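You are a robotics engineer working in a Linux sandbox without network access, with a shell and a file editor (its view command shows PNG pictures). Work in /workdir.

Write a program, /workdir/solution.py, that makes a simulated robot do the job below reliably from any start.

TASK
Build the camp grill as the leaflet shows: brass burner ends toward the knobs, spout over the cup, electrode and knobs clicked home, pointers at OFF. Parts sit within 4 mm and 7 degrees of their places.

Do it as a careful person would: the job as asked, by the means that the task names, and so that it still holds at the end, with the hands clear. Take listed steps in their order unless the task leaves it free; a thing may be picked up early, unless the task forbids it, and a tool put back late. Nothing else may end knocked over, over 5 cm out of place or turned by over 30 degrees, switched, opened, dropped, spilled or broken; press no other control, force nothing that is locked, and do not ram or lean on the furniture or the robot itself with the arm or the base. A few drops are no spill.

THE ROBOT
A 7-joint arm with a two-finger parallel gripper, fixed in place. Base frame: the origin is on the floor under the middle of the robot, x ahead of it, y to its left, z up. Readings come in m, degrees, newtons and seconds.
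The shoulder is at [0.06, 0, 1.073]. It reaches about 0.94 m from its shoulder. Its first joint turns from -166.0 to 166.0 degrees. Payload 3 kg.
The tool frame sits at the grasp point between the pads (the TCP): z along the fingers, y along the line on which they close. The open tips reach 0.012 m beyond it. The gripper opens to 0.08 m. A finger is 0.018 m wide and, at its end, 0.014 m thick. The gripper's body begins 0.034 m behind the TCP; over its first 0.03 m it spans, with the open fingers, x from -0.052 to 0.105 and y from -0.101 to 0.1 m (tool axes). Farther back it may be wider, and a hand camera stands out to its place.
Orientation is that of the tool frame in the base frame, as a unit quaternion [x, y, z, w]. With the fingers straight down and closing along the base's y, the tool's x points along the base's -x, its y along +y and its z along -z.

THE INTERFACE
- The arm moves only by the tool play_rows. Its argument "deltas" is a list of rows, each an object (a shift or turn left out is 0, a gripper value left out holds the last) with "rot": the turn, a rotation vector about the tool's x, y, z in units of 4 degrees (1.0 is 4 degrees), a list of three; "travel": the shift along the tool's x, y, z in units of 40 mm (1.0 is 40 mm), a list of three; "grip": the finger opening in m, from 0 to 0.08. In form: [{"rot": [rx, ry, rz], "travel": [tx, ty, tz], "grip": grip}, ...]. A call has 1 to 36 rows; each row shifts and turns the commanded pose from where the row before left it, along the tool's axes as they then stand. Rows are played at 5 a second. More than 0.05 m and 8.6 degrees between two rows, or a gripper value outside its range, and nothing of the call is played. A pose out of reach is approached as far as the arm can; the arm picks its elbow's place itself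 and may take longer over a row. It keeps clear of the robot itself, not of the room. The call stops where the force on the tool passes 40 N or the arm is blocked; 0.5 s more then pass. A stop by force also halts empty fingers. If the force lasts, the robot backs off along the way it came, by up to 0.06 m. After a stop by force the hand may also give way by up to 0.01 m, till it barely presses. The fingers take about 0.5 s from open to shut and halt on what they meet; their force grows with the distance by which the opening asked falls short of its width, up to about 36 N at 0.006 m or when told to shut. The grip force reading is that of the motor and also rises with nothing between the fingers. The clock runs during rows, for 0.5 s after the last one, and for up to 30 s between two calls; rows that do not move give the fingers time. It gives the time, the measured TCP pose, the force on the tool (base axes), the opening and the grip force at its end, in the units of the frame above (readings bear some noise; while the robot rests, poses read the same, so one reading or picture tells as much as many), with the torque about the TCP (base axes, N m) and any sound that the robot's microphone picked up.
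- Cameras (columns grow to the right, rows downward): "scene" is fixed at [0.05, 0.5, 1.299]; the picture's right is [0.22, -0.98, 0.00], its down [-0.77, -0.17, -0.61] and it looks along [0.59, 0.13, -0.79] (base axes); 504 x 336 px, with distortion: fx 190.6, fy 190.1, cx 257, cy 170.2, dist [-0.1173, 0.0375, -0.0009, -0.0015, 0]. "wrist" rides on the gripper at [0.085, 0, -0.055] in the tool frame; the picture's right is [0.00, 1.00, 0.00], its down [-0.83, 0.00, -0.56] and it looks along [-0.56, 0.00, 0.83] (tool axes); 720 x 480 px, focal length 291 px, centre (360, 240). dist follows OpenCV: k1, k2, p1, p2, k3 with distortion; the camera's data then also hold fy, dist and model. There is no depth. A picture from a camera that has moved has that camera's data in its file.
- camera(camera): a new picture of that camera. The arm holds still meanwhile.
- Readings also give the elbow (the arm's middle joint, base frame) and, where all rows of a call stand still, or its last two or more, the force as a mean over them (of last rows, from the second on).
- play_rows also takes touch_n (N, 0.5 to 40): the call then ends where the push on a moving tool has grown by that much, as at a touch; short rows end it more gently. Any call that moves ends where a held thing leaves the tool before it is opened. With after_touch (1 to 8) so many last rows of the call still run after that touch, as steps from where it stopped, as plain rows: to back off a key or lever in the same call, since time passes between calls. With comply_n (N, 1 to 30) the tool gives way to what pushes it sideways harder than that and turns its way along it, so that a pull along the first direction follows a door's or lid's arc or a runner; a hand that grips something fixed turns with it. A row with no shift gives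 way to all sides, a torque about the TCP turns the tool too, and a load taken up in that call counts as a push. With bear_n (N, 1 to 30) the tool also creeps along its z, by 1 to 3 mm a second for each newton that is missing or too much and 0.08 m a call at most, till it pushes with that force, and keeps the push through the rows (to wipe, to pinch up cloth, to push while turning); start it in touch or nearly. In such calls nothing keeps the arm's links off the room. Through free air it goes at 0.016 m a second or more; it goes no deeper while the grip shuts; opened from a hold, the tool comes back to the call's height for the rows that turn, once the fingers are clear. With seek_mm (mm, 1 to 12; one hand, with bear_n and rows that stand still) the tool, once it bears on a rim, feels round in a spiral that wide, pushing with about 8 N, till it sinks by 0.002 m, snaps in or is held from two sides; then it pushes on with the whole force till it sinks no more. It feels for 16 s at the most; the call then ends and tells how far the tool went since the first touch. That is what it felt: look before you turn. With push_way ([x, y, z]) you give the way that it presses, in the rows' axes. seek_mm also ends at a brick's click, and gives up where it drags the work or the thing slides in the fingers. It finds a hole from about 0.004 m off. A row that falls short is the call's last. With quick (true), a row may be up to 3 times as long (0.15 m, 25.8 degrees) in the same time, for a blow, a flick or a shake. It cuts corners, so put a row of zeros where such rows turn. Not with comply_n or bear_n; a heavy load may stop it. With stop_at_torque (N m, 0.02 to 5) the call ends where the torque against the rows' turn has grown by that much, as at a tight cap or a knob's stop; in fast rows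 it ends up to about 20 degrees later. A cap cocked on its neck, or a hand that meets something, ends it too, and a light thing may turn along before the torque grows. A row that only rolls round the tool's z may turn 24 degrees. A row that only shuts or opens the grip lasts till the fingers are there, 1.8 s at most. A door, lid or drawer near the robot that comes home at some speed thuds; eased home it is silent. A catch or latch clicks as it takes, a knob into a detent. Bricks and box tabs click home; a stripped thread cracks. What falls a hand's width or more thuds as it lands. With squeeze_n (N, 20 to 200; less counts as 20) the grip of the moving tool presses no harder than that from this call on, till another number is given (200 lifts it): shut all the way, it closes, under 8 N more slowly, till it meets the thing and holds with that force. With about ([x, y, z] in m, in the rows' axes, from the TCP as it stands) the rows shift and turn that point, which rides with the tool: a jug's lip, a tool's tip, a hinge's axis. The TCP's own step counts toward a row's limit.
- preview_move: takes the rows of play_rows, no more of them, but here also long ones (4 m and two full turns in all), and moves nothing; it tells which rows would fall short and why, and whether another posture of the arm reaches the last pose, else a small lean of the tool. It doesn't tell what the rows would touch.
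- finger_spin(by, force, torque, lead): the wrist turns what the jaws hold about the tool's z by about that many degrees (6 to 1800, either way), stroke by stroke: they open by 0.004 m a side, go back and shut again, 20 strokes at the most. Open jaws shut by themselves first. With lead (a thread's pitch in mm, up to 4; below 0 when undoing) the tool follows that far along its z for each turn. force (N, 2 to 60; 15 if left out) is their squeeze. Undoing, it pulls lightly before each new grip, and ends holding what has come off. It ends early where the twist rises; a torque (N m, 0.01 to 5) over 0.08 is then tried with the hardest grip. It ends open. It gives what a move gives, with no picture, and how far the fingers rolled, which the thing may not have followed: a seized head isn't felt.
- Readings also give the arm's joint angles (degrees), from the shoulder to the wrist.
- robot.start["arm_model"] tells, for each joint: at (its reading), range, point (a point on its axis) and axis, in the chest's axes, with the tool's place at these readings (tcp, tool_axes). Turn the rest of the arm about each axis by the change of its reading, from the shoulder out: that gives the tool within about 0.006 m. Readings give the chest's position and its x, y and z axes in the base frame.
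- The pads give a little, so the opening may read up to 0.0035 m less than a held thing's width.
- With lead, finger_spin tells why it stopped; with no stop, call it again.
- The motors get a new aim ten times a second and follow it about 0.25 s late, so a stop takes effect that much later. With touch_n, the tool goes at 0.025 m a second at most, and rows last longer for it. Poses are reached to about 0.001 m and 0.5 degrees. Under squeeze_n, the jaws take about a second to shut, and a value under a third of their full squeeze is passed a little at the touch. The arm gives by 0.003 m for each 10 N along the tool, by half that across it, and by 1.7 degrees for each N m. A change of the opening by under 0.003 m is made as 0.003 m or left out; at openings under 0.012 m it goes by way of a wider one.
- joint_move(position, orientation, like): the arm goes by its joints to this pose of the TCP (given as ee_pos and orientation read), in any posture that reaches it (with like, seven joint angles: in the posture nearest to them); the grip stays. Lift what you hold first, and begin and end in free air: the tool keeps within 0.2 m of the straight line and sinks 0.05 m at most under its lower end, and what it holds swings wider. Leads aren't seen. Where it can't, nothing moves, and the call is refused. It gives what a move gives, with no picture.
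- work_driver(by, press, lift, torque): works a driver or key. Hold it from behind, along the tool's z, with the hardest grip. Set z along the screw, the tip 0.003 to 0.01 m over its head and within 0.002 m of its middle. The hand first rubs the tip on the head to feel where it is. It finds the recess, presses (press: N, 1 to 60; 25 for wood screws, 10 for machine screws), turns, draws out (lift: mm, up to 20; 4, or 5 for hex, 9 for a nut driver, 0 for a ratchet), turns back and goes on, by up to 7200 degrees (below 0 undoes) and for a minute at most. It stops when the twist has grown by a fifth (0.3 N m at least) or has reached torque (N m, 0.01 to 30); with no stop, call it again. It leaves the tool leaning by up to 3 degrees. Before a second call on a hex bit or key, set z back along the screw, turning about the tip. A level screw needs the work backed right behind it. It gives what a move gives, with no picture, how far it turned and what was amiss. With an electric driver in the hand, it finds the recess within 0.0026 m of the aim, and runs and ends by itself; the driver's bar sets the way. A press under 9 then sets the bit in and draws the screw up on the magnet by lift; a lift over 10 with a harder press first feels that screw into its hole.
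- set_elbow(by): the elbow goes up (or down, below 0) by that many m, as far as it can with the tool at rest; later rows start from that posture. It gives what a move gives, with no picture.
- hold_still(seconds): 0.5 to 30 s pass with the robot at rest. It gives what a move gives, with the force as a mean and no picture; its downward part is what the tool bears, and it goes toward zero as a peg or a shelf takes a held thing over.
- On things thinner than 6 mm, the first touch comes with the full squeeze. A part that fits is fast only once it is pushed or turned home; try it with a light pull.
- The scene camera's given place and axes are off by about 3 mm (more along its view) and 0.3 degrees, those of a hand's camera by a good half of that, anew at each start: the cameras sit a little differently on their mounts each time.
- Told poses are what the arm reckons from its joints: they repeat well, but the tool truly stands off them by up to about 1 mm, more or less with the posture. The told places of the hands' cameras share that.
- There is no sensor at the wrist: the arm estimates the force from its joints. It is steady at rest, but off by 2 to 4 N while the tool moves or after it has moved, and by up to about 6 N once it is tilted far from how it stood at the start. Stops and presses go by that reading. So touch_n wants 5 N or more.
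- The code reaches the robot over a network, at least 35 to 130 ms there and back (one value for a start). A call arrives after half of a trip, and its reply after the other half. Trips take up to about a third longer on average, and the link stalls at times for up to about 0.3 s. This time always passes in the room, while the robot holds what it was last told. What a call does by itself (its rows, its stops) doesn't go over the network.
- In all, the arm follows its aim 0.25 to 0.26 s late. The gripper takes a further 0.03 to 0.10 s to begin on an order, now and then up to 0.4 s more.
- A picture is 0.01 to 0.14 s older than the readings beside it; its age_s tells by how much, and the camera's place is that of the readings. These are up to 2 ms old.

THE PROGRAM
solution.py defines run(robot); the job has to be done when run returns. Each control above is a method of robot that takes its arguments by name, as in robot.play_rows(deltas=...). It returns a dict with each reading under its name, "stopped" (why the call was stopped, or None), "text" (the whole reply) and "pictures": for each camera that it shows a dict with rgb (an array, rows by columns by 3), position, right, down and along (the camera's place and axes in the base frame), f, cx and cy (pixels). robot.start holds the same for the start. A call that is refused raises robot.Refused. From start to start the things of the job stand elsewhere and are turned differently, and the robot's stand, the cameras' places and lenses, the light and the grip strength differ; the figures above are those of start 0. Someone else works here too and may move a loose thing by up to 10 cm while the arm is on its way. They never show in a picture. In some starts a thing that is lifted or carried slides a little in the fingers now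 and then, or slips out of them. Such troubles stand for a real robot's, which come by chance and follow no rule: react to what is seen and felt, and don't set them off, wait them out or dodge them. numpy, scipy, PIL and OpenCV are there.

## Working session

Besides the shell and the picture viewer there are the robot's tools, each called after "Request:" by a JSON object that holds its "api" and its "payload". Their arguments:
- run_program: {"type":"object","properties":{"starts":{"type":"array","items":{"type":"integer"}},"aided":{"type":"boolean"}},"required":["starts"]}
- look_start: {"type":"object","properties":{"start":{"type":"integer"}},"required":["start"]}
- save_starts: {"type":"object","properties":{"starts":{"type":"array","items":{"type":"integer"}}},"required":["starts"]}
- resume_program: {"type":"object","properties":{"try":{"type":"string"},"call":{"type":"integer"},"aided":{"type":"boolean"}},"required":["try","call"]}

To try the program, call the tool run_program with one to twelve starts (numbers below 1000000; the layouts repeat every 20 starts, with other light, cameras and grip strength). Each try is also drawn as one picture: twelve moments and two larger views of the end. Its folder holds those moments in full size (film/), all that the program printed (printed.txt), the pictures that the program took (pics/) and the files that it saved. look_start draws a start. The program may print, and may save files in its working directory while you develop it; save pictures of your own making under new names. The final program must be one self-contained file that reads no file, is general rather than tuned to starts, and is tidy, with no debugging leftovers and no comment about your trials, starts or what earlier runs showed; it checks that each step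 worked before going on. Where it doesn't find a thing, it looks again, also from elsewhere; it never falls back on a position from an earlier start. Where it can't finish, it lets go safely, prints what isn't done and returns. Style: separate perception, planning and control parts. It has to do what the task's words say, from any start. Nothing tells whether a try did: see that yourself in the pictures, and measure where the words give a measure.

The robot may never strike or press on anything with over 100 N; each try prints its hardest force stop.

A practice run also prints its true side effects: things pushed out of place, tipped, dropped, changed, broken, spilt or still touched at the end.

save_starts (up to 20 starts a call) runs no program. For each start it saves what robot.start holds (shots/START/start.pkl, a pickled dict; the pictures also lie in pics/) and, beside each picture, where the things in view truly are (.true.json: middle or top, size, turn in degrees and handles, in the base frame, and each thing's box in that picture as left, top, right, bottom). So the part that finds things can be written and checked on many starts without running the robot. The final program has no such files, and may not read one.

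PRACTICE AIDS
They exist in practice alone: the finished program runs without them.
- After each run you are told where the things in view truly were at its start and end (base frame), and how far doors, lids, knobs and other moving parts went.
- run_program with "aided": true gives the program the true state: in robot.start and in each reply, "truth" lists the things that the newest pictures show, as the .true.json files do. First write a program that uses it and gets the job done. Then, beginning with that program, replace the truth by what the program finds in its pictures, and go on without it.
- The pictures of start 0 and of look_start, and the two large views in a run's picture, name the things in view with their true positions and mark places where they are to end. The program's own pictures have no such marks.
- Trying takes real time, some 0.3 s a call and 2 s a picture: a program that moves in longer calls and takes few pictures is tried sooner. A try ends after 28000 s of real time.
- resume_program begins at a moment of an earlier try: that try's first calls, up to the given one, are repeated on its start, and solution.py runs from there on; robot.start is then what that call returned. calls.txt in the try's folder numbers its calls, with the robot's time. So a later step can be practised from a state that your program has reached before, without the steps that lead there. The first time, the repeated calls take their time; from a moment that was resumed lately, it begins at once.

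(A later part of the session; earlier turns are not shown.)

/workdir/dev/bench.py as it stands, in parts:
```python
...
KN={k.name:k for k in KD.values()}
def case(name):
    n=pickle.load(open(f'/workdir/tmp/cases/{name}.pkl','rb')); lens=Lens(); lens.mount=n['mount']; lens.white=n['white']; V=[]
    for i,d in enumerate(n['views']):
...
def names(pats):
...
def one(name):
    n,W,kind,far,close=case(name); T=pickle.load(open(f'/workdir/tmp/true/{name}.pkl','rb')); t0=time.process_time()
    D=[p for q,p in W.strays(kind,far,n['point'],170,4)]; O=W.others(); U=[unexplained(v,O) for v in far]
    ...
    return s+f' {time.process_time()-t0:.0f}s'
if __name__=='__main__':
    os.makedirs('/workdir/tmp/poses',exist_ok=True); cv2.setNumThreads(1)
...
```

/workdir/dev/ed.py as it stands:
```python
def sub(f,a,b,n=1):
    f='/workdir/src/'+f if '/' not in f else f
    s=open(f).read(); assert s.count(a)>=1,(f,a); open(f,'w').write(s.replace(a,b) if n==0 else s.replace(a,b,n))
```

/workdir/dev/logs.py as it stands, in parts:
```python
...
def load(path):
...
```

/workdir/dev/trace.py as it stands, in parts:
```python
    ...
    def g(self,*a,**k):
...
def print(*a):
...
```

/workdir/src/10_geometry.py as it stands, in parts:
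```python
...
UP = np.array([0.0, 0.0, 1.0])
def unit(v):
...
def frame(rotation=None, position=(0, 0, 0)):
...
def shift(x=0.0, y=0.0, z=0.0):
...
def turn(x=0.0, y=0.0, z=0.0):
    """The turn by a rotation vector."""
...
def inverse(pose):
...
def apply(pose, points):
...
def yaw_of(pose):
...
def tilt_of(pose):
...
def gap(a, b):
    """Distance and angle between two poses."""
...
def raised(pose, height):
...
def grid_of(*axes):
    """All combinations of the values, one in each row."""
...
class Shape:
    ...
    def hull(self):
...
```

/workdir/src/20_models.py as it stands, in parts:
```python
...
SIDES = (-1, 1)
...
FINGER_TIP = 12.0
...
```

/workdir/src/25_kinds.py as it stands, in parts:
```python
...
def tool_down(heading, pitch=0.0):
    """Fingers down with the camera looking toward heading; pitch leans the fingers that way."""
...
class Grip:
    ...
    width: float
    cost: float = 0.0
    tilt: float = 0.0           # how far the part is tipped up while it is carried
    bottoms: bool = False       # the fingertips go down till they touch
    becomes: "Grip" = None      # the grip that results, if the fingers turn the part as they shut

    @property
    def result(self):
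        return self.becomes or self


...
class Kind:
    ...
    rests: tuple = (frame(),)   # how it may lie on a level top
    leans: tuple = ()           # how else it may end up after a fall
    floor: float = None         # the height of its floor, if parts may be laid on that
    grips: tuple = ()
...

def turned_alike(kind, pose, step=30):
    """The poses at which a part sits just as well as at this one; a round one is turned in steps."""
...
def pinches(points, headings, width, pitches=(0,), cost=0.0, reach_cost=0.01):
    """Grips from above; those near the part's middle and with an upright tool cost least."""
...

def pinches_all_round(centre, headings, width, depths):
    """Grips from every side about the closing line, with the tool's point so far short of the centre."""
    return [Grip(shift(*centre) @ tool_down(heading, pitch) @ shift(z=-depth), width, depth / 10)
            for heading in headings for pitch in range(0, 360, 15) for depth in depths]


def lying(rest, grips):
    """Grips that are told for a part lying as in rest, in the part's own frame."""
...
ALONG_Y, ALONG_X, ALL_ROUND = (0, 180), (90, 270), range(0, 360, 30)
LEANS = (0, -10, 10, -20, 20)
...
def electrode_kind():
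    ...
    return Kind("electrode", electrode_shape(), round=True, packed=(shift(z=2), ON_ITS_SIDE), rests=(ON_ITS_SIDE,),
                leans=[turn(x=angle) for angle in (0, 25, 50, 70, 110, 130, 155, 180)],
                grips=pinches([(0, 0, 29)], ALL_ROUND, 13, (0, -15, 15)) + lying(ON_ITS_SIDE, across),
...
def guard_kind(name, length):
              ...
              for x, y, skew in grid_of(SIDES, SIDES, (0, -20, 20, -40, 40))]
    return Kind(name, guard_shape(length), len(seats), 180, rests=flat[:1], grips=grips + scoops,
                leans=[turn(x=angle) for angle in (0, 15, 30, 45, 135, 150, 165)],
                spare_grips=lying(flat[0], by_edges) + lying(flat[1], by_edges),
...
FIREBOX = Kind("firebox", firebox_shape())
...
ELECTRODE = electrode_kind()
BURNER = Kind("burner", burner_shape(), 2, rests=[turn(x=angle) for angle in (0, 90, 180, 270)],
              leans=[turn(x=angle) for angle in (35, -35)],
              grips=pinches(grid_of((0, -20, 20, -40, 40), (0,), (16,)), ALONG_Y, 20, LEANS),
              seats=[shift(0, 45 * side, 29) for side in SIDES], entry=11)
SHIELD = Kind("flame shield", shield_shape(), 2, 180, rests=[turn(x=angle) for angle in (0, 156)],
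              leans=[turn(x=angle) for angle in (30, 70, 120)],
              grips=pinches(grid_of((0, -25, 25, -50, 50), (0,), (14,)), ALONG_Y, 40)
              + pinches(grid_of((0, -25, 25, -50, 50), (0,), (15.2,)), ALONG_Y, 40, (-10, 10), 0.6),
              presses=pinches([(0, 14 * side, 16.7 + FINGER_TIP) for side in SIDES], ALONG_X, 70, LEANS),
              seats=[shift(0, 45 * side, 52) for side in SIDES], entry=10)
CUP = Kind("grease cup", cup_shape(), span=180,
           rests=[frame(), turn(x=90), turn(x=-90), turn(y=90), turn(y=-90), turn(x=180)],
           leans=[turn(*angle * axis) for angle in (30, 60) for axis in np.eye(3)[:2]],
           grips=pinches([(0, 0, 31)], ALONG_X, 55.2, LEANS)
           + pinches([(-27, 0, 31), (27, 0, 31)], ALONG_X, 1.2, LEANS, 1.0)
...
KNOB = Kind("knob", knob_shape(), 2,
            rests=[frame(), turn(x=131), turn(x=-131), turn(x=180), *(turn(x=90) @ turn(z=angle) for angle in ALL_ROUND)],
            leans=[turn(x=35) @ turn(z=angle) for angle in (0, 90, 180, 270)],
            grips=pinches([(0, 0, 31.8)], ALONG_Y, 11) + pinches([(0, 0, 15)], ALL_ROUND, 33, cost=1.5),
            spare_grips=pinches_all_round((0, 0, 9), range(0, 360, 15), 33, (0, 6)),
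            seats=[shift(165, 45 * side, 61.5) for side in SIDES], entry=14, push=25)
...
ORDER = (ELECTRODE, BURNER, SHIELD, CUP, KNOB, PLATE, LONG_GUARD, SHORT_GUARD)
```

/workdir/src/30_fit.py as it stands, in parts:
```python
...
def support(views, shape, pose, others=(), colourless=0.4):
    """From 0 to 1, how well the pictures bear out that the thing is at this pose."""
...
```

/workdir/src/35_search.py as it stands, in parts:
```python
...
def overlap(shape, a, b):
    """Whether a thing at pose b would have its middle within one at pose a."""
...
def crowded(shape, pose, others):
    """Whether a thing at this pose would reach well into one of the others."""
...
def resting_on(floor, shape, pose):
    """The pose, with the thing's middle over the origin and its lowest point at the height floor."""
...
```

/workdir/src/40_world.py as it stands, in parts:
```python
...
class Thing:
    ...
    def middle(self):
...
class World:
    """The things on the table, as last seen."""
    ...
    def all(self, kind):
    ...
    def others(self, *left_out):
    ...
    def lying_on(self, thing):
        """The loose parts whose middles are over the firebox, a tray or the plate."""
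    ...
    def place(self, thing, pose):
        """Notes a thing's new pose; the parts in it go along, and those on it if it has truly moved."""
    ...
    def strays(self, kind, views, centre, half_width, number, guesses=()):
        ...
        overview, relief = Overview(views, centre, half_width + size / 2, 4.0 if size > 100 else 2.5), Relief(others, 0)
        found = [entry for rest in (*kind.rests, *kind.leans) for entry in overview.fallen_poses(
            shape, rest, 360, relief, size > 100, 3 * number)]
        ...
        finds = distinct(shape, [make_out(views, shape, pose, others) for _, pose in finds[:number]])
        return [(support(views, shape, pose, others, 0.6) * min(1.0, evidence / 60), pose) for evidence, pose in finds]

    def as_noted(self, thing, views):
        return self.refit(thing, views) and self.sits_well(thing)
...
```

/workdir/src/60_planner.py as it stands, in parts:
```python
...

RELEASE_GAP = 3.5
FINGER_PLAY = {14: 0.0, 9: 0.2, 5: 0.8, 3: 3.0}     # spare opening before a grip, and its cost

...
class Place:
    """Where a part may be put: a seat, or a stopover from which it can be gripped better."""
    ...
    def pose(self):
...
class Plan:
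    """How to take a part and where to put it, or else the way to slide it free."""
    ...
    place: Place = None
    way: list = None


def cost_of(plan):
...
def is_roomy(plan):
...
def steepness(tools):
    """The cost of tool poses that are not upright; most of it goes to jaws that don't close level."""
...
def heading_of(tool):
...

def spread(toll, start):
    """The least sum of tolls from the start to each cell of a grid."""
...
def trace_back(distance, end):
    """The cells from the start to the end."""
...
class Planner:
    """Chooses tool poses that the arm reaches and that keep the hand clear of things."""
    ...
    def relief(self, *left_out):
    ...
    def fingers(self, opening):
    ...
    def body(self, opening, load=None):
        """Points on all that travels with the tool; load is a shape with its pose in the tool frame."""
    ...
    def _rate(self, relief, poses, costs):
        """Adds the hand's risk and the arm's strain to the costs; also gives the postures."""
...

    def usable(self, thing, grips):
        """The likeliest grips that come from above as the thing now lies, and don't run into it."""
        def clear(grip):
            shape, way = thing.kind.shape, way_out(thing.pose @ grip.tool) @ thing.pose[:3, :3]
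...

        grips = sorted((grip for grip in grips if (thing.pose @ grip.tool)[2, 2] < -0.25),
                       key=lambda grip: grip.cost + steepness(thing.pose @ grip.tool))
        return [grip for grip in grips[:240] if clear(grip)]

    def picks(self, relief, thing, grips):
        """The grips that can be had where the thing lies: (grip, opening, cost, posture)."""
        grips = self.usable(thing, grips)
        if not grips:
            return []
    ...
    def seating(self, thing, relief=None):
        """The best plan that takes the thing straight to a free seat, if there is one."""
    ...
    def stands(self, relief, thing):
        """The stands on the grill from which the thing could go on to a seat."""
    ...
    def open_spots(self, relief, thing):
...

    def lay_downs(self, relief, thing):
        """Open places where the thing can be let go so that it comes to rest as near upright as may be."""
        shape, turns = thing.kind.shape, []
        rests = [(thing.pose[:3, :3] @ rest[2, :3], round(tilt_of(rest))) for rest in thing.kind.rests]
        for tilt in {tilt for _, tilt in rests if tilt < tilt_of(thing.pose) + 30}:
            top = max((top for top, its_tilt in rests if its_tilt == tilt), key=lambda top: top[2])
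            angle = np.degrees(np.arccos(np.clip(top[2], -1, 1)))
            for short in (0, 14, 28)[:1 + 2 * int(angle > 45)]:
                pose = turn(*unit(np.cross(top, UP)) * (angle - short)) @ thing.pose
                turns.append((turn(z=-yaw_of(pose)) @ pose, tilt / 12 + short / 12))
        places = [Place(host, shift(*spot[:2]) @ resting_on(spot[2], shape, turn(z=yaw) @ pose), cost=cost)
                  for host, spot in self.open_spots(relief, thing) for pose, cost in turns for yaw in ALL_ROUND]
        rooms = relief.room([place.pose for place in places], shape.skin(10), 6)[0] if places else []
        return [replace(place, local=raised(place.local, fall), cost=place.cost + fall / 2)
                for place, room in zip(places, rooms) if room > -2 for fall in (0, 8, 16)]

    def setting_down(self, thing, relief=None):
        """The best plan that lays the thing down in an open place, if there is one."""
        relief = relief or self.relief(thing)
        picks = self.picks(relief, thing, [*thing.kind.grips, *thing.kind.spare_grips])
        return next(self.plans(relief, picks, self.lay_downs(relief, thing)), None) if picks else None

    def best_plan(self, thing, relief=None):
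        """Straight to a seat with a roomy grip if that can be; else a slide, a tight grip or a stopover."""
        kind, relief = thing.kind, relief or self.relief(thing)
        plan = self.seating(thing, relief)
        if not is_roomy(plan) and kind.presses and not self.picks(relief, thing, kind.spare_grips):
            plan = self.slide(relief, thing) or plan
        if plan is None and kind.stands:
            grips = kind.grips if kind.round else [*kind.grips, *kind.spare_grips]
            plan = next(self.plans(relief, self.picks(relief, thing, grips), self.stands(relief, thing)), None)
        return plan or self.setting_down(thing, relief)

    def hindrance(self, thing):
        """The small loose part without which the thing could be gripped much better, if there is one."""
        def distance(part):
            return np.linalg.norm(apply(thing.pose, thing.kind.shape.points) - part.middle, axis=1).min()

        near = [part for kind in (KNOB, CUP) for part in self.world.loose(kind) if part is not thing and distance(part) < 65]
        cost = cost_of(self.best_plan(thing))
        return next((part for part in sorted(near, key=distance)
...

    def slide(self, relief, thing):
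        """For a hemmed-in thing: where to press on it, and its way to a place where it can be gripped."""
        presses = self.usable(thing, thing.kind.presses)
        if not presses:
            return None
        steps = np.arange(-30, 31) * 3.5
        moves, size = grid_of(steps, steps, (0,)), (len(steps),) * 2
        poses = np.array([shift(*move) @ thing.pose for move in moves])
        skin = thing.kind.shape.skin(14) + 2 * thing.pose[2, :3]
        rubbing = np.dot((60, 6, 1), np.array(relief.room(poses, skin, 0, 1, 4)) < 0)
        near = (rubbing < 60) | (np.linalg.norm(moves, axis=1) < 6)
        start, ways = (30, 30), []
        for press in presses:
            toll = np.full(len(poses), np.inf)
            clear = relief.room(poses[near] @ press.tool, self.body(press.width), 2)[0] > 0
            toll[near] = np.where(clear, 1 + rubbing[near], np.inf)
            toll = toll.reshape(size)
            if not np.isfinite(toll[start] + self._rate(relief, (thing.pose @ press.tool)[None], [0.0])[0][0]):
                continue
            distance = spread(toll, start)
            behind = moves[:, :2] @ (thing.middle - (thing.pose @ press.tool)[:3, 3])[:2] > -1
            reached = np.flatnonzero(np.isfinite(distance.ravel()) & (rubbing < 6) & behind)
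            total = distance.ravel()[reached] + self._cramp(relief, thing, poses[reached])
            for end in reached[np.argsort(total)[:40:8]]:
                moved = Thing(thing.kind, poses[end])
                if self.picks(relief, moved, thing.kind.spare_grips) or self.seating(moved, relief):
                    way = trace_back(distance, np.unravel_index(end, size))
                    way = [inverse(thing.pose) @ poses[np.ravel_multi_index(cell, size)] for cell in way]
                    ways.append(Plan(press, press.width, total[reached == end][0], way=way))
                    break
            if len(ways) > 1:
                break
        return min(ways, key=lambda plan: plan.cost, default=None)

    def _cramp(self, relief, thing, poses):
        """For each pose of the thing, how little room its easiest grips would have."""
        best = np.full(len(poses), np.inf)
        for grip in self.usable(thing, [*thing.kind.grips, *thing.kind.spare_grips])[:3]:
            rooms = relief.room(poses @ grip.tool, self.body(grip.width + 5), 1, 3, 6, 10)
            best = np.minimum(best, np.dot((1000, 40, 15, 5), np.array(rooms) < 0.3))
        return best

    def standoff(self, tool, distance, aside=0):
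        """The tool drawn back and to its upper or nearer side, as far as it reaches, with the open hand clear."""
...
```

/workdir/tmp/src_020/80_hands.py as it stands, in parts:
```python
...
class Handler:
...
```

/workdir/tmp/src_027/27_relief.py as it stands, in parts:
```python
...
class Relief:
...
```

```bash
cd /workdir/dev && cat > pb.py <<'EOF'
# pb.py [pattern...] : plans for the fallen parts of the saved cases, in a world as it would be at that step
from bench import *
def staged(W,kind):
    fb=W.one(FIREBOX)
    for k in ORDER[:ORDER.index(kind)]:
        W.things=[t for t in W.things if t.kind is not k]+[Thing(k,fb.pose@s,i) for i,s in enumerate(k.seats)]
    W.things=[t for t in W.things if not(t.kind is kind and t.seat is None and (tilt_of(t.pose)>3 or t in W.lying_on(fb)))]
    return W
def settled(kind,pose):
    r=max(kind.rests,key=lambda r:(pose[:3,:3]@r[2,:3])[2]); top=pose[:3,:3]@r[2,:3]; low=apply(pose,kind.shape.hull)[:,2].min(); m=apply(pose,kind.shape.middle)
    return shift(*m[:2])@resting_on(low,kind.shape,turn(*unit(np.cross(top,UP))*np.degrees(np.arccos(min(1,top[2]))))@pose)
def play(P,W,t,show=True):
    out=[]
    for _ in range(5):
        p=P.best_plan(t)
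        if p is None: return out+['NOGRIP']
        tool=t.pose@p.grip.tool
        if p.way is not None:
            end=t.pose@p.way[-1]; out.append('slide%.0f'%gap(t.pose,end)[0]); t.pose=end
            if hasattr(P,'come_to_rest'): t.pose=P.come_to_rest(P.relief(t),t.kind,[end])[0]
            continue
        out.append('%s(%.1f w%.0f+%.0f p%.0f)'%('seat' if p.place.seat is not None else p.place.host.kind.name[:7]+'%.0f'%tilt_of(p.place.pose),p.cost,p.grip.width,p.opening-p.grip.width,180-tilt_of(tool)))
        if p.place.seat is not None: return out
        t.pose=p.place.pose if p.place.host.kind is FIREBOX else shift(z=(p.place.host.pose@shift(z=p.place.host.kind.floor))[2,3]-apply(p.place.pose,t.kind.shape.hull)[:,2].min())@settled(t.kind,p.place.pose)
    return out+['LOOP']
def setup(name):
    n=pickle.load(open(f'/workdir/tmp/cases/{name}.pkl','rb')); kind=KN[n['kind']]
    W=World(); W.things=[Thing(KN[k],p,s) for k,p,s in n['world']]; staged(W,kind)
    t=Thing(kind,pickle.load(open(f'/workdir/tmp/true/{name}.pkl','rb')))
    W.things=[o for o in W.things if not(o.kind is kind and overlap(kind.shape,o.pose,t.pose))]+[t]
    return n,W,Planner(Kinematics(*n['arm']),W),t
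def one(name):
    n,W,P,t=setup(name); t0=time.process_time(); s=f"{name:9s} {t.kind.name[:5]} T{n['truth']['tilt']:<3d} {apply(inverse(W.one(FIREBOX).pose),t.middle).round().astype(int).tolist()} "
    if crowded(t.kind.shape,t.pose,W.others(t)): return s+'crowded'
    return s+' '.join(play(P,W,t))+' %.0fs'%(time.process_time()-t0)
if __name__=='__main__':
    cv2.setNumThreads(1)
    with mp.Pool(2) as Q:
        for s in Q.imap(one,names(sys.argv[1:])): print(s,flush=True)
EOF
export OMP_NUM_THREADS=1 OPENBLAS_NUM_THREADS=1; timeout 575 python3 pb.py > ../tmp/p1.txt; grep -vc NOGRIP ../tmp/p1.txt; grep 'NOGRIP\|LOOP\|crowded\|knob' ../tmp/p1.txt
```

```text
67
027_0_0   burne T0   [23, 151, 8] NOGRIP 0s
027_12_2  burne T36  [0, 45, 41] NOGRIP 0s
027_1_2   burne T22  [49, -65, 73] NOGRIP 0s
027_7_2   burne T97  [264, -42, 49] NOGRIP 0s
027_8_2   burne T0   [10, 144, 9] NOGRIP 0s
026_18_0  elect T90  [45, -113, 7] NOGRIP 2s
026_19_0  elect T90  [-204, -125, 15] NOGRIP 2s
027_17_0  elect T0   [-182, -100, 26] NOGRIP 2s
027_1_0   elect T90  [-210, -106, 11] NOGRIP 2s
027_6_0   elect T90  [131, 30, 67] NOGRIP 1s
027_8_0   elect T0   [60, -109, 22] NOGRIP 2s
026_13_3  flame T157 [38, 215, 18] NOGRIP 0s
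026_13_4  flame T157 [-19, -32, 61] NOGRIP 0s
027_0_2   flame T159 [29, 208, 32] NOGRIP 0s
027_12_4  flame T162 [259, 8, 49] NOGRIP 0s
027_15_0  flame T157 [170, -136, 23] NOGRIP 0s
027_17_4  flame T153 [18, -9, 57] NOGRIP 0s
027_7_3   flame T156 [335, -34, 13] NOGRIP 0s
026_13_6  knob T87  [135, -419, 20] burner 28(5.2 w33+14 p15) seat(1.5 w11+14 p0) 1s
026_16_5  knob T0   [-398, -142, 19] seat(0.3 w11+14 p1) 0s
026_16_6  knob T0   [-336, -144, 20] seat(0.3 w11+14 p1) 0s
026_18_6  knob T131 [165, 9, 75] burner 90(8.4 w33+14 p27) plate t28(8.4 w33+14 p30) seat(1.2 w11+14 p0) 3s
026_18_7  knob T131 [50, -110, 14] NOGRIP 1s
027_0_4   knob T0   [168, -78, 75] seat(0.1 w11+14 p1) 0s
027_12_6  knob T90  [-194, -111, 20] NOGRIP 1s
027_12_7  knob T90  [-276, -102, 21] NOGRIP 1s
027_15_3  knob T131 [-345, -87, 18] burner 131(13.8 w33+14 p20) plate t90(8.9 w33+14 p11) cooking28(5.1 w33+14 p15) seat(0.5 w11+14 p0) 4s
027_15_4  knob T88  [80, 57, 37] crowded
027_17_7  knob T131 [-257, -124, 18] burner 90(8.3 w33+14 p5) burner 90(7.6 w33+14 p15) burner 90(7.6 w33+14 p15) burner 90(7.6 w33+14 p15) burner 90(7.6 w33+14 p15) LOOP 8s
027_1_6   knob T88  [-84, -51, 46] crowded
027_1_7   knob T94  [-139, -71, 17] plate t90(9.0 w33+14 p26) cooking28(4.7 w33+14 p15) seat(0.1 w11+14 p0) 3s
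027_6_6   knob T125 [385, 98, 20] burner 90(9.4 w33+14 p8) plate t28(5.4 w33+14 p30) seat(0.4 w11+14 p0) 2s
027_6_7   knob T30  [181, 57, 80] seat(1.0 w11+14 p31) 0s
027_7_5   knob T0   [-337, -146, 19] seat(0.2 w11+14 p0) 0s
027_8_5   knob T87  [144, -346, 21] burner 28(6.5 w33+5 p11) burner 0(0.6 w33+14 p0) burner 0(0.6 w33+14 p0) burner 0(0.6 w33+14 p0) burner 0(0.6 w33+14 p0) LOOP 6s
027_8_6   knob T131 [157, -397, 19] burner 90(8.1 w33+14 p3) burner 90(7.6 w33+14 p15) burner 90(7.6 w33+14 p15) burner 90(7.6 w33+14 p15) burner 90(7.6 w33+14 p15) LOOP 8s
025_5_0   long  T66  [-234, 142, 15] NOGRIP 5s
```

```bash
cd /workdir/dev && awk '/BAD|MISS|#[1-9]/' ../tmp/b2.txt; wc -l < ../tmp/b2.txt; python3 -c "import numpy,scipy;print(numpy.__version__,scipy.__version__)"; cat > ../tmp/p3.py <<'EOF'
import sys; sys.path.insert(0,'/workdir/dev')
from pb import *
n,W,P,t=setup('027_17_7'); print([(o.kind.name[:8],o.middle.round().tolist()) for o in W.things if o.seat is None])
p=P.best_plan(t); t.pose=p.place.pose; R=P.relief(t)
picks=P.picks(R,t,[*KNOB.grips,*KNOB.spare_grips]); print(len(picks),sorted({round(180-tilt_of(t.pose@g.tool)) for g,*_ in picks}))
L=P.lay_downs(R,t); print({(l.host.kind.name,round(tilt_of(l.pose))) for l in L})
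EOF
python3 ../tmp/p3.py
```

```text
4
2.3.5 1.16.1
[('firebox', [338.0, 348.0, 789.0]), ('leaflet', [576.0, 556.0, 874.0]), ('plate tr', [117.0, 577.0, 751.0]), ('burner t', [573.0, 120.0, 751.0]), ('long win', [218.0, 677.0, 778.0]), ('short wi', [661.0, 180.0, 779.0]), ('short wi', [659.0, 234.0, 779.0]), ('cooking ', [125.0, 584.0, 759.0]), ('knob', [62.0, 475.0, 758.0])]
15 [0, 15, 30, 45]
{('burner tray', 28), ('plate tray', 14), ('cooking plate', 0), ('cooking plate', 90), ('burner tray', 14), ('cooking plate', 28), ('burner tray', 90), ('plate tray', 90), ('plate tray', 0), ('burner tray', 0), ('plate tray', 28), ('cooking plate', 14)}
```

```bash
cd /workdir/dev && cat ../tmp/b2.txt; ps aux | grep -c bench.py; free -m | head -2
```

```text
13_1   burne T0   E145 [145 0.77 d3] [38 0.75 d174] #0 -> 0.76 d0.4 a2 71s
16_1   burne T11  E488 [488 0.80 d0] [28 0.64 d175] #0 -> 0.82 d0.2 a1 82s
18_1   burne T0   E97 [214 0.77 d2] [94 0.79 d238] #0 -> 0.77 d2.4 a2 74s
18_2   burne T0   E219 [199 0.77 d2] [-0 0.65 d247] #0 -> 0.80 d1.4 a3 76s
4
               total        used        free      shared  buff/cache   available
Mem:            3984         561        2967          13         694        3423
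```

```bash
cd /workdir/dev && grep -n "spare_grips\|\.tilt\|tipped" ../src/*.py | cut -c1-170
```

```text
../src/25_kinds.py:15:    tilt: float = 0.0           # how far the part is tipped up while it is carried
../src/25_kinds.py:36:    spare_grips: tuple = ()     # those that only serve to lay it down elsewhere
../src/25_kinds.py:87:                spare_grips=lying(ON_ITS_SIDE, off_middle + by_ends), seats=(shift(0, 0, 22.5),), entry=9, push=25,
../src/25_kinds.py:91:def tipped(angle):
../src/25_kinds.py:132:                spare_grips=lying(flat[0], by_edges) + lying(flat[1], by_edges),
../src/25_kinds.py:159:           spare_grips=pinches_all_round((0, 0, 18), ALONG_X, 55.2, (4, 12))
../src/25_kinds.py:166:            spare_grips=pinches_all_round((0, 0, 9), range(0, 360, 15), 33, (0, 6)),
../src/27_relief.py:58:            tipped_lifts = lifts - (feet[:, :2] @ (step * way))[:, None]
../src/27_relief.py:59:            lower = tipped_lifts.max(0) < heights[uneven] - 0.1
../src/27_relief.py:60:            lifts[:, lower] = tipped_lifts[:, lower]
../src/60_planner.py:130:        """The same for pairs of a part's pose and a grip, both at rest and tipped up."""
../src/60_planner.py:131:        if any(grip.tilt for _, grip in holds):
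../src/60_planner.py:132:            costs = self._rate(relief, np.array([raised(pose @ tipped(grip.tilt) @ grip.tool, 30)
../src/60_planner.py:219:        picks = self.picks(relief, thing, [*thing.kind.grips, *thing.kind.spare_grips])
../src/60_planner.py:226:        if not is_roomy(plan) and kind.presses and not self.picks(relief, thing, kind.spare_grips):
../src/60_planner.py:229:            grips = kind.grips if kind.round else [*kind.grips, *kind.spare_grips]
../src/60_planner.py:268:                if self.picks(relief, moved, thing.kind.spare_grips) or self.seating(moved, relief):
../src/60_planner.py:280:        for grip in self.usable(thing, [*thing.kind.grips, *thing.kind.spare_grips])[:3]:
../src/75_scout.py:62:        if self.load and not self.grip.tilt:
../src/80_hands.py:46:        tilt = self.scout.grip.tilt
../src/80_hands.py:48:            shares = np.linspace(min(self.tilt_over(pose) / abs(tilt), 1), share, 9)
../src/80_hands.py:49:            self.guide([raised(pose @ tipped(share * tilt), 1.5 + 2 * share) for share in shares], 15, 14)
../src/80_hands.py:88:        if arm.force @ way - unloaded > 2 or plan.grip.tilt:
../src/80_hands.py:121:        return raised(self.tool_for(place.pose @ tipped(self.scout.grip.tilt)), max(place.entry + 30, top + 15 - bottom))
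../src/80_hands.py:125:        scout, kind, tilt = self.scout, self.scout.load.kind, self.scout.grip.tilt
../src/80_hands.py:132:            self.sink(self.tool_for(place.pose @ tipped(tilt)), (place.entry + 18, place.entry + 10))
../src/80_hands.py:146:        if self.tilt_over(pose) > 8:
../src/80_hands.py:169:        pose, tilt = self.scout.load.pose, self.scout.grip.tilt
../src/80_hands.py:170:        self.scout.travel(raised(self.tool_for(pose @ tipped(tilt)), 35))
```

```bash
cd /workdir/dev && python3 - <<'EOF'
import sys; sys.path.insert(0,'/workdir/dev')
from ed import sub
K='25_kinds.py'
sub(K,'''    leans: tuple = ()           # how else it may end up after a fall
''','''    falls: tuple = ()           # in which attitudes it is looked for after a fall
''')
sub(K,'''def pinches_all_round(centre, headings, width, depths):
    """Grips from every side about the closing line, with the tool's point so far short of the centre."""
    return [Grip(shift(*centre) @ tool_down(heading, pitch) @ shift(z=-depth), width, depth / 10)
            for heading in headings for pitch in range(0, 360, 15) for depth in depths]
''','''def rolled(*angles, spins=(0,)):
    return [turn(x=angle) @ turn(z=spin) for angle in angles for spin in spins]
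''')
sub(K,'''leans=[turn(x=angle) for angle in (0, 25, 50, 70, 110, 130, 155, 180)],''','''falls=rolled(0, 25, 50, 70, 90, 110, 130, 155, 180),''')
sub(K,'''rests=flat[:1], grips=grips + scoops,
                leans=[turn(x=angle) for angle in (0, 15, 30, 45, 135, 150, 165)],''','''rests=rolled(90, -90), grips=grips + scoops,
                falls=rolled(0, 15, 30, 45, 90, 135, 150, 165),''')
sub(K,'''rests=[turn(x=angle) for angle in (0, 90, 180, 270)],
              leans=[turn(x=angle) for angle in (35, -35)],
''','''rests=rolled(0, 90, 180, 270), falls=rolled(0, 35, -35, 90, 180, 270),
''')
sub(K,'''ALONG_Y, 20, LEANS),
''','''ALONG_Y, 20, LEANS),
              presses=[press for rest, top in zip(rolled(0, 90, 180, 270), (8, 10, 8, 10)) for press in lying(
                  rest @ shift(z=-8), pinches(grid_of((-12, 30, -55), (0,), (top + FINGER_TIP,)), ALONG_X, 50, LEANS))],
''')
sub(K,'''rests=[turn(x=angle) for angle in (0, 156)],
              leans=[turn(x=angle) for angle in (30, 70, 120)],
''','''rests=rolled(0, 156, -156), falls=rolled(0, 30, 70, 120, 156),
''')
sub(K,'''for side in SIDES], ALONG_X, 70, LEANS),
''','''for side in SIDES], ALONG_X, 70, LEANS)
              + [press for side in SIDES for press in lying(turn(x=156 * side) @ shift(0, -9.2 * side, -13.2),
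                                                            pinches([(0, 0, FINGER_TIP)], ALONG_X, 70, LEANS))],
''')
sub(K,'''           rests=[frame(), turn(x=90), turn(x=-90), turn(y=90), turn(y=-90), turn(x=180)],
           leans=[turn(*angle * axis) for angle in (30, 60) for axis in np.eye(3)[:2]],
''','''           rests=rolled(0, 180) + rolled(90, spins=(0, 90, 180, 270)), falls=rolled(0, 180) + rolled(30, 60, 90, spins=(0, 90)),
''')
sub(K,'''           spare_grips=pinches_all_round((0, 0, 18), ALONG_X, 55.2, (4, 12))
           + pinches_all_round((0, 0, 18), ALONG_Y, 39.2, (4, 12)),
''','')
sub(K,'''            rests=[frame(), turn(x=131), turn(x=-131), turn(x=180), *(turn(x=90) @ turn(z=angle) for angle in ALL_ROUND)],
            leans=[turn(x=35) @ turn(z=angle) for angle in (0, 90, 180, 270)],
''','''            rests=rolled(0, 131, -131, 180) + rolled(90, spins=range(0, 360, 5)),
            falls=rolled(0, 131, 180) + rolled(35, spins=(0, 90, 180, 270)) + rolled(90, spins=range(0, 180, 30)),
''')
sub(K,'''            spare_grips=pinches_all_round((0, 0, 9), range(0, 360, 15), 33, (0, 6)),
''','')
sub('40_world.py','for rest in (*kind.rests, *kind.leans) for','for rest in kind.falls for')
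sub('40_world.py','''        return [(support(views, shape, pose, others, 0.6) * min(1.0, evidence / 60), pose) for evidence, pose in finds]
''','''        return [(support(views, shape, pose, others, 0.6) * min(1.0, evidence / 60),
                 max(turned_alike(kind, pose, 2), key=lambda alike: alike[2, 1]) if kind.round else pose) for evidence, pose in finds]
''')
P='60_planner.py'
sub(P,'''def spread(toll''','''def chance_grips(shape, pose):
    """Pinches that would hold a thing however it lies, found by sweeping the pads over it from many sides."""
    def swept(image, cells):
        return cv2.dilate(image, np.ones((cells, cells), np.uint8))

    points, grips = apply(pose, shape.skin(2)), []
    middle, level_axis = points.mean(0), pose[:3, np.abs(pose[2, :3]).argmin()]
    stride = int(np.clip(np.ptp(shape.hull, axis=0).max() / 30, 2, 6))
    headings = np.degrees(np.arctan2(level_axis[1], level_axis[0])) + np.arange(0, 360, 15)
    for heading, roll, pitch in grid_of(headings, (0, -12, 12, -24, 24), range(-60, 61, 15)):
        tool = shift(*middle) @ turn(z=heading) @ turn(x=roll) @ tool_down(0, pitch)
        local = apply(inverse(tool), points)
        corner = 2 * np.floor(local[:, ::2].min(0) / 2) - 8
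        cells = np.round((local[:, ::2] - corner) / 2).astype(int)
        sides = np.full((2, *cells.max(0) + 5), -1e3, np.float32)
        for image, side in zip(sides, SIDES):
            np.maximum.at(image, tuple(cells.T), np.float32(side * local[:, 1]))
        left, right = swept(sides[0], 7), swept(sides[1], 7)
        width, thickness = left + right, swept(sides[0], 2) + swept(sides[1], 2)
        bulge, skew = swept(sides[0], 11) + swept(sides[1], 11) - width, width - swept(thickness, 7)
        x, z = np.meshgrid(*(start + 2 * np.arange(count) for start, count in zip(corner, width.shape)), indexing="ij")
        spots = np.dstack([x, (right - left) / 2, z - 3])
        tips = tool[2, 3] + (spots + (0, 0, FINGER_TIP)) @ tool[2, :3] - 9 * abs(tool[2, 0]) - (width / 2 + 17) * abs(tool[2, 1])
        costs = 3 + skew / 2 + np.minimum(width - swept(thickness, 3), 2) / 2 + np.hypot(x, z) / 30
        firm = (width > 2.2) & (width < 70) & (bulge < 0.8) & (skew < 4) & (tips > points[:, 2].min() + 0.8)
        for row in np.flatnonzero(firm.any(1) & (x[:, 0] / 2 % stride == 0)):
            depths = np.flatnonzero(firm[row])
            grips += [Grip(inverse(pose) @ tool @ shift(*spots[row, k]), float(width[row, k]), float(costs[row, k]))
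                      for k in {depths[0], depths[costs[row, depths].argmin()]}]
    return grips


def come_to_rest(kind, pose):
    """The thing turned about its middle into the nearest of its rests."""
    top = max((pose[:3, :3] @ rest[2, :3] for rest in kind.rests), key=lambda top: top[2])
    pivot = shift(*apply(pose, kind.shape.middle))
    return pivot @ turn(*righting(top)) @ inverse(pivot) @ pose


def righting(direction):
    """The least turn that makes the direction point up, as a rotation vector."""
    return unit(np.cross(direction, UP)) * np.degrees(np.arccos(np.clip(direction[2], -1, 1)))


def arc(foot, heading, length, angles, pitches):
    """Tool poses on a circle about the foot, which lies that way and at these angles from straight down."""
    return [shift(*foot) @ turn(z=heading) @ turn(y=-angle) @ shift(z=length) @ turn(y=angle) @ tool_down(0, pitch)
            for angle, pitch in zip(angles, pitches)]


def spread(toll''')
sub(P,'''    def usable(self, thing, grips):
        """The likeliest grips that come from above as the thing now lies, and don't run into it."""
''','''    def usable(self, thing, grips, relief=None):
        """The likeliest grips that come from above as the thing now lies, and plainly run into nothing."""
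''')
sub(P,'''        grips = sorted((grip for grip in grips if (thing.pose @ grip.tool)[2, 2] < -0.25),
                       key=lambda grip: grip.cost + steepness(thing.pose @ grip.tool))
        return [grip for grip in grips[:240] if clear(grip)]
''','''        tools = thing.pose @ np.reshape([grip.tool for grip in grips], (-1, 4, 4))
        order = np.argsort(steepness(tools) + [grip.cost for grip in grips], kind="stable")
        order = order[tools[order, 2, 2] < -0.25]
        if relief and len(order) > MOST_GRIPS:
            order = order[relief.room(tools[order], self.coarse_hand, 2)[0] > 1.5]
            order = [k for k in order if relief.room(tools[k], self.fingers(grips[k].width + 3)[::12], 0)[0] > 0.4]
        return [grips[k] for k in order[:MOST_GRIPS] if clear(grips[k])]
''')
sub(P,'''        grips = self.usable(thing, grips)
        if not grips:''','''        grips = self.usable(thing, grips, relief)
        if not grips:''')
sub(P,'''RELEASE_GAP = 3.5
''','''RELEASE_GAP, MOST_GRIPS = 3.5, 400
''')
sub(P,'''    cost: float = 0.0

    @property
    def pose''','''    cost: float = 0.0
    swing: list = ()            # the tool's way down in the part's frame, if the part is laid over from upended

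    @property
    def pose''')
sub(P,'''    way: list = None
''','''    way: list = None
    swing: list = ()            # the tool's way up in the part's frame, if the part is upended
''')
s=open('/workdir/src/'+P).read()
a=s.index('    def lay_downs('); b=s.index('    def hindrance(')
s=s[:a]+'''    def lay_downs(self, relief, thing):
        """Open places where the thing can be let go so that it comes to rest as near upright as may be."""
        shape, turns = thing.kind.shape, []
        rests = [(thing.pose[:3, :3] @ rest[2, :3], round(tilt_of(rest))) for rest in thing.kind.rests]
        for tilt in {tilt for _, tilt in rests if tilt < tilt_of(come_to_rest(thing.kind, thing.pose)) + 10}:
            way = righting(max((top for top, its_tilt in rests if its_tilt == tilt), key=lambda top: top[2]))
            for short in (0, 14, 28, 42)[:2 if tilt and len(rests) > 2 else 4]:
                pose = turn(*way - short * unit(way)) @ thing.pose
                fall = apply(resting_on(0, shape, pose) - resting_on(0, shape, come_to_rest(thing.kind, pose)), shape.middle)[2]
                if not short or (np.linalg.norm(way) > short + 10 and fall < 25):
                    turns.append((turn(z=-yaw_of(pose)) @ pose, tilt / 12 + short / 14))
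        return [replace(place, local=raised(place.local, fall), cost=place.cost + fall / 2)
                for place in self._open_places(relief, thing, turns) for fall in (0, 6, 14)]

    def _open_places(self, relief, thing, turns):
        """The places at the open spots where the thing has room; turns are its attitudes with their costs."""
        shape = thing.kind.shape
        places = [Place(host, shift(*spot[:2]) @ resting_on(spot[2], shape, turn(z=yaw) @ pose), cost=cost)
                  for host, spot in self.open_spots(relief, thing) for pose, cost in turns for yaw in ALL_ROUND]
        rooms = relief.room([place.pose for place in places], shape.skin(10), 6)[0] if places else []
        return [place for place, room in zip(places, rooms) if room > -2]

    def turning_over(self, relief, thing, grips):
        """For a long part on its back: upend it by one end, and lay it over while it pivots in the fingers."""
        def far_end(grip):
            return apply(inverse(grip.tool), shape.middle - (np.sign(grip.tool[0, 3]) * half, 0, 0))

        def cost_of_way(poses):
            return self._rate(relief, np.array(poses), np.zeros(len(poses)))[0].max()

        shape, half = thing.kind.shape, np.ptp(thing.kind.shape.hull[:, 0]) / 2
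        grips = [grip for grip in grips if 8 < half - abs(grip.tool[0, 3]) < 26 and abs((thing.pose @ grip.tool)[2, 1]) < 0.1
                 and 0.4 < unit(far_end(grip))[0] < 0.9]
        for grip, opening, cost, _ in sorted(self.picks(relief, thing, grips), key=lambda pick: pick[2])[:6]:
            tool, (across, _, along) = thing.pose @ grip.tool, far_end(grip)
            length, hang = np.hypot(across, along), np.degrees(np.arctan2(across, along))
            angles = np.linspace(np.degrees(np.arctan2(tool[2, 0], -tool[2, 2])) - hang, 0, 10)
            up = arc(apply(tool, (across, 0, along)) + 6 * UP, heading_of(tool), length, angles, angles + hang)
            plans = []
            for place in self._open_places(relief, thing, [(frame(), 0)]) if np.isfinite(cost_of_way(up)) else ():
                down = arc((half + 3, 0, 8), 0, length, np.linspace(20, 88, 10), np.linspace(hang + 20, 0, 10))
                down = [shift(-k) @ pose for k, pose in enumerate(down)]
                plans.append(Plan(grip, opening, cost + cost_of_way(place.pose @ down), replace(place, swing=down),
                                  swing=list(inverse(thing.pose) @ up)))
            if np.isfinite(min(map(cost_of, plans), default=np.inf)):
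                return min(plans, key=cost_of)
        return None

    def setting_down(self, thing, relief=None, look_ahead=True):
        """The best plan that lays the thing down in an open place from which it can go on, if there is one."""
        kind, relief = thing.kind, relief or self.relief(thing)
        grips = [*kind.grips, *kind.spare_grips, *chance_grips(kind.shape, thing.pose)]
        if kind in (BURNER, SHIELD) and tilt_of(thing.pose) > 135 and (plan := self.turning_over(relief, thing, grips)):
            return plan
        tried = []
        for plan in self.plans(relief, self.picks(relief, thing, grips), self.lay_downs(relief, thing)):
            floor = apply(plan.place.host.pose, (0, 0, plan.place.host.kind.floor))[2]
            pose = shift(*apply(plan.place.pose, kind.shape.middle)[:2]) @ resting_on(
                floor, kind.shape, come_to_rest(kind, plan.place.pose))
            if all(max(gap(pose, other)) > 40 for _, other in tried):
                if not look_ahead or self._goes_on(Thing(kind, pose), relief):
                    return plan
                tried.append((plan, pose))
            if len(tried) == 8:
                break
        return tried[0][0] if tried else None

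    def _goes_on(self, thing, relief):
        plan = self.best_plan(thing, relief, False)
        return bool(plan and plan.place) and (plan.place.host.kind is FIREBOX or tilt_of(plan.place.pose) < tilt_of(thing.pose) - 25)

    def best_plan(self, thing, relief=None, look_ahead=True):
        """Straight to a seat with a roomy grip if that can be; else a slide, a tight grip or a stopover."""
        kind, relief = thing.kind, relief or self.relief(thing)
        plan = self.seating(thing, relief)
        if plan and not is_roomy(plan) and kind is SHIELD:
            plan = self.slide(relief, thing) or plan
        if plan is None and kind.stands:
            grips = kind.grips if kind.round else [*kind.grips, *kind.spare_grips]
            plan = next(self.plans(relief, self.picks(relief, thing, grips), self.stands(relief, thing)), None)
        if plan is None and kind is SHIELD and tilt_of(thing.pose) < 3:
            plan = self.slide(relief, thing)
        return plan or self.setting_down(thing, relief, look_ahead) or self.slide(relief, thing)

'''+s[b:]
a=s.index('    def slide('); b=s.index('    def standoff(')
s=s[:a]+'''    def slide(self, relief, thing):
        """For a hemmed-in thing: where to press on it, and its way to a place where it can be gripped."""
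        kind, presses = thing.kind, self.usable(thing, thing.kind.presses)
        if not presses:
            return None
        steps = np.arange(-45, 46) * 3.5
        moves, size, start = grid_of(steps, steps, (0,)), (len(steps),) * 2, (len(steps) // 2,) * 2
        poses, skin = np.array([shift(*move) @ thing.pose for move in moves]), kind.shape.skin(14)
        rubbing = np.dot((60, 6, 1), np.array(relief.room(poses, skin, 0, 1, 4)) < -2)
        near = (rubbing < 60) | (np.linalg.norm(moves, axis=1) < 6)
        ends = poses @ inverse(thing.pose) @ come_to_rest(kind, thing.pose)
        ends[:, 2, 3] -= relief.room(ends, skin, 0)[0]
        level = (apply(inverse(thing.pose), thing.middle) @ (ends - poses)[:, 2, :3].T + (ends - poses)[:, 2, 3]) > -30
        rest = Thing(kind, come_to_rest(kind, thing.pose))
        grips = self.usable(rest, [*kind.grips, *kind.spare_grips]) or self.usable(rest, chance_grips(kind.shape, rest.pose))
        ways = []
        for press in presses:
            toll = np.full(len(poses), np.inf)
            clear = relief.room(poses[near] @ press.tool, self.body(press.width), 2)[0] > 0
            toll[near] = np.where(clear & level[near], 1 + rubbing[near], np.inf)
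            toll = toll.reshape(size)
            if not np.isfinite(toll[start] + self._rate(relief, (thing.pose @ press.tool)[None], [0.0])[0][0]):
                continue
            distance = spread(toll, start)
            behind = moves[:, :2] @ (thing.middle - (thing.pose @ press.tool)[:3, 3])[:2] > -1
            reached = np.flatnonzero(np.isfinite(distance.ravel()) & (rubbing < 6) & behind & moves.any(1))
            total = distance.ravel()[reached] + self._cramp(relief, ends[reached], skin, grips[:3])
            for end in reached[np.argsort(total)[:40:8]]:
                if self.picks(relief, Thing(kind, ends[end]), grips):
                    way = trace_back(distance, np.unravel_index(end, size))
                    way = [inverse(thing.pose) @ poses[np.ravel_multi_index(cell, size)] for cell in way]
                    ways.append(Plan(press, press.width, total[reached == end][0], way=way))
                    break
            if len(ways) > 1:
                break
        return min(ways, key=cost_of, default=None)

    def _cramp(self, relief, poses, skin, grips):
        """For each pose of a thing, how little room the easiest of these grips would have, and how uneven the ground is."""
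        best = np.full(len(poses), np.inf)
        for grip in grips:
            rooms = relief.room(poses @ grip.tool, self.body(grip.width + 5), 1, 3, 6, 10)
            best = np.minimum(best, np.dot((1000, 40, 15, 5), np.array(rooms) < 0.3))
        return best + 200 * (relief.room(poses, skin[np.abs(skin[:, 0]) < 8], 0)[0] > 1.5)

'''+s[b:]
open('/workdir/src/'+P,'w').write(s)
sub('40_world.py','''    @property
    def middle(self):
        return apply(self.pose''','''    @property
    def middle(self):
        return apply(self.pose''')
s=open('/workdir/dev/pb.py').read()
s=s.replace("            if hasattr(P,'come_to_rest'): t.pose=P.come_to_rest(P.relief(t),t.kind,[end])[0]\n","            t.pose=come_to_rest(t.kind,end); t.pose[2,3]-=P.relief(t).room(t.pose,t.kind.shape.skin(14),0)[0][0]\n").replace("out.append('%s(%.1f w","out.append('flip '*bool(p.swing)+'%s(%.1f w")
s=s.replace("t.kind.shape.hull)[:,2].min())@settled","t.kind.shape.hull)[:,2].min())@settled")
s=s.replace("or t in W.lying_on(fb)))]","or t in W.lying_on(fb)))]\n    W.things=[t for t in W.things if not(t.kind.grips and t.seat is None and t.kind is not ELECTRODE and (tilt_of(t.pose)>3 or t in W.lying_on(fb)))]")
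open('/workdir/dev/pb.py','w').write(s)
EOF
export OMP_NUM_THREADS=1 OPENBLAS_NUM_THREADS=1; timeout 575 python3 pb.py $(grep 'NOGRIP\|LOOP' ../tmp/p1.txt | cut -d' ' -f1) 2>&1 | tail -30
```

```text
027_0_0   burne T0   [23, 151, 8] slide191 seat(1.4 w20+14 p0) 3s
027_12_2  burne T36  [0, 45, 41] burner 14(7.5 w23+9 p19) seat(1.3 w20+14 p0) 2s
027_1_2   burne T22  [49, -65, 73] cooking0(6.1 w20+14 p19) seat(1.2 w20+14 p0) 3s
027_7_2   burne T97  [264, -42, 49] cooking42(13.7 w16+14 p12) seat(1.5 w20+14 p0) 24s
027_8_2   burne T0   [10, 144, 9] slide215 seat(3.1 w20+14 p0) 5s
026_18_0  elect T90  [45, -113, 7] NOGRIP 2s
026_19_0  elect T90  [-204, -125, 15] NOGRIP 2s
027_17_0  elect T0   [-182, -100, 26] plate t62(15.5 w13+14 p30) firebox0(3.3 w13+5 p10) seat(0.1 w13+14 p0) 9s
027_1_0   elect T90  [-210, -106, 11] NOGRIP 2s
027_6_0   elect T90  [131, 30, 67] NOGRIP 3s
027_8_0   elect T0   [60, -109, 22] cooking48(19.5 w13+9 p12) firebox0(1.8 w13+14 p0) seat(0.2 w13+14 p0) 7s
026_13_3  flame T157 [38, 215, 18] burner 156(18.8 w5+14 p0) flip burner 0(8.7 w41+14 p30) seat(0.9 w40+14 p0) 12s
026_13_4  flame T157 [-19, -32, 61] flip burner 0(7.1 w41+14 p30) seat(0.9 w40+14 p0) 3s
027_0_2   flame T159 [29, 208, 32] burner 156(17.9 w40+14 p15) flip burner 0(7.9 w5+14 p30) seat(0.9 w40+14 p0) 9s
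027_12_4  flame T162 [259, 8, 49] flip burner 0(7.3 w40+14 p30) seat(0.7 w40+14 p0) 3s
027_15_0  flame T157 [170, -136, 23] flip burner 0(8.6 w41+14 p45) seat(0.7 w40+14 p0) 3s
027_17_4  flame T153 [18, -9, 57] burner 156(18.4 w5+14 p15) flip burner 0(8.4 w5+14 p45) seat(0.7 w40+14 p0) 9s
027_7_3   flame T156 [335, -34, 13] burner 156(19.1 w5+14 p15) flip burner 0(7.9 w5+14 p30) seat(0.4 w40+14 p0) 12s
026_18_7  knob T131 [50, -110, 14] NOGRIP 1s
027_12_6  knob T90  [-194, -111, 20] plate t42(10.2 w42+14 p12) seat(0.3 w11+14 p0) 4s
027_12_7  knob T90  [-276, -102, 21] plate t42(11.1 w29+14 p12) seat(0.1 w11+14 p0) 9s
027_17_7  knob T131 [-257, -124, 18] plate t42(9.4 w32+14 p30) seat(0.3 w11+14 p0) 6s
027_8_5   knob T87  [144, -346, 21] plate t14(7.5 w33+14 p15) seat(4.2 w33+14 p0) 4s
027_8_6   knob T131 [157, -397, 19] plate t42(10.5 w32+14 p60) seat(4.9 w33+14 p0) 5s
025_5_0   long  T66  [-234, 142, 15] NOGRIP 7s
```

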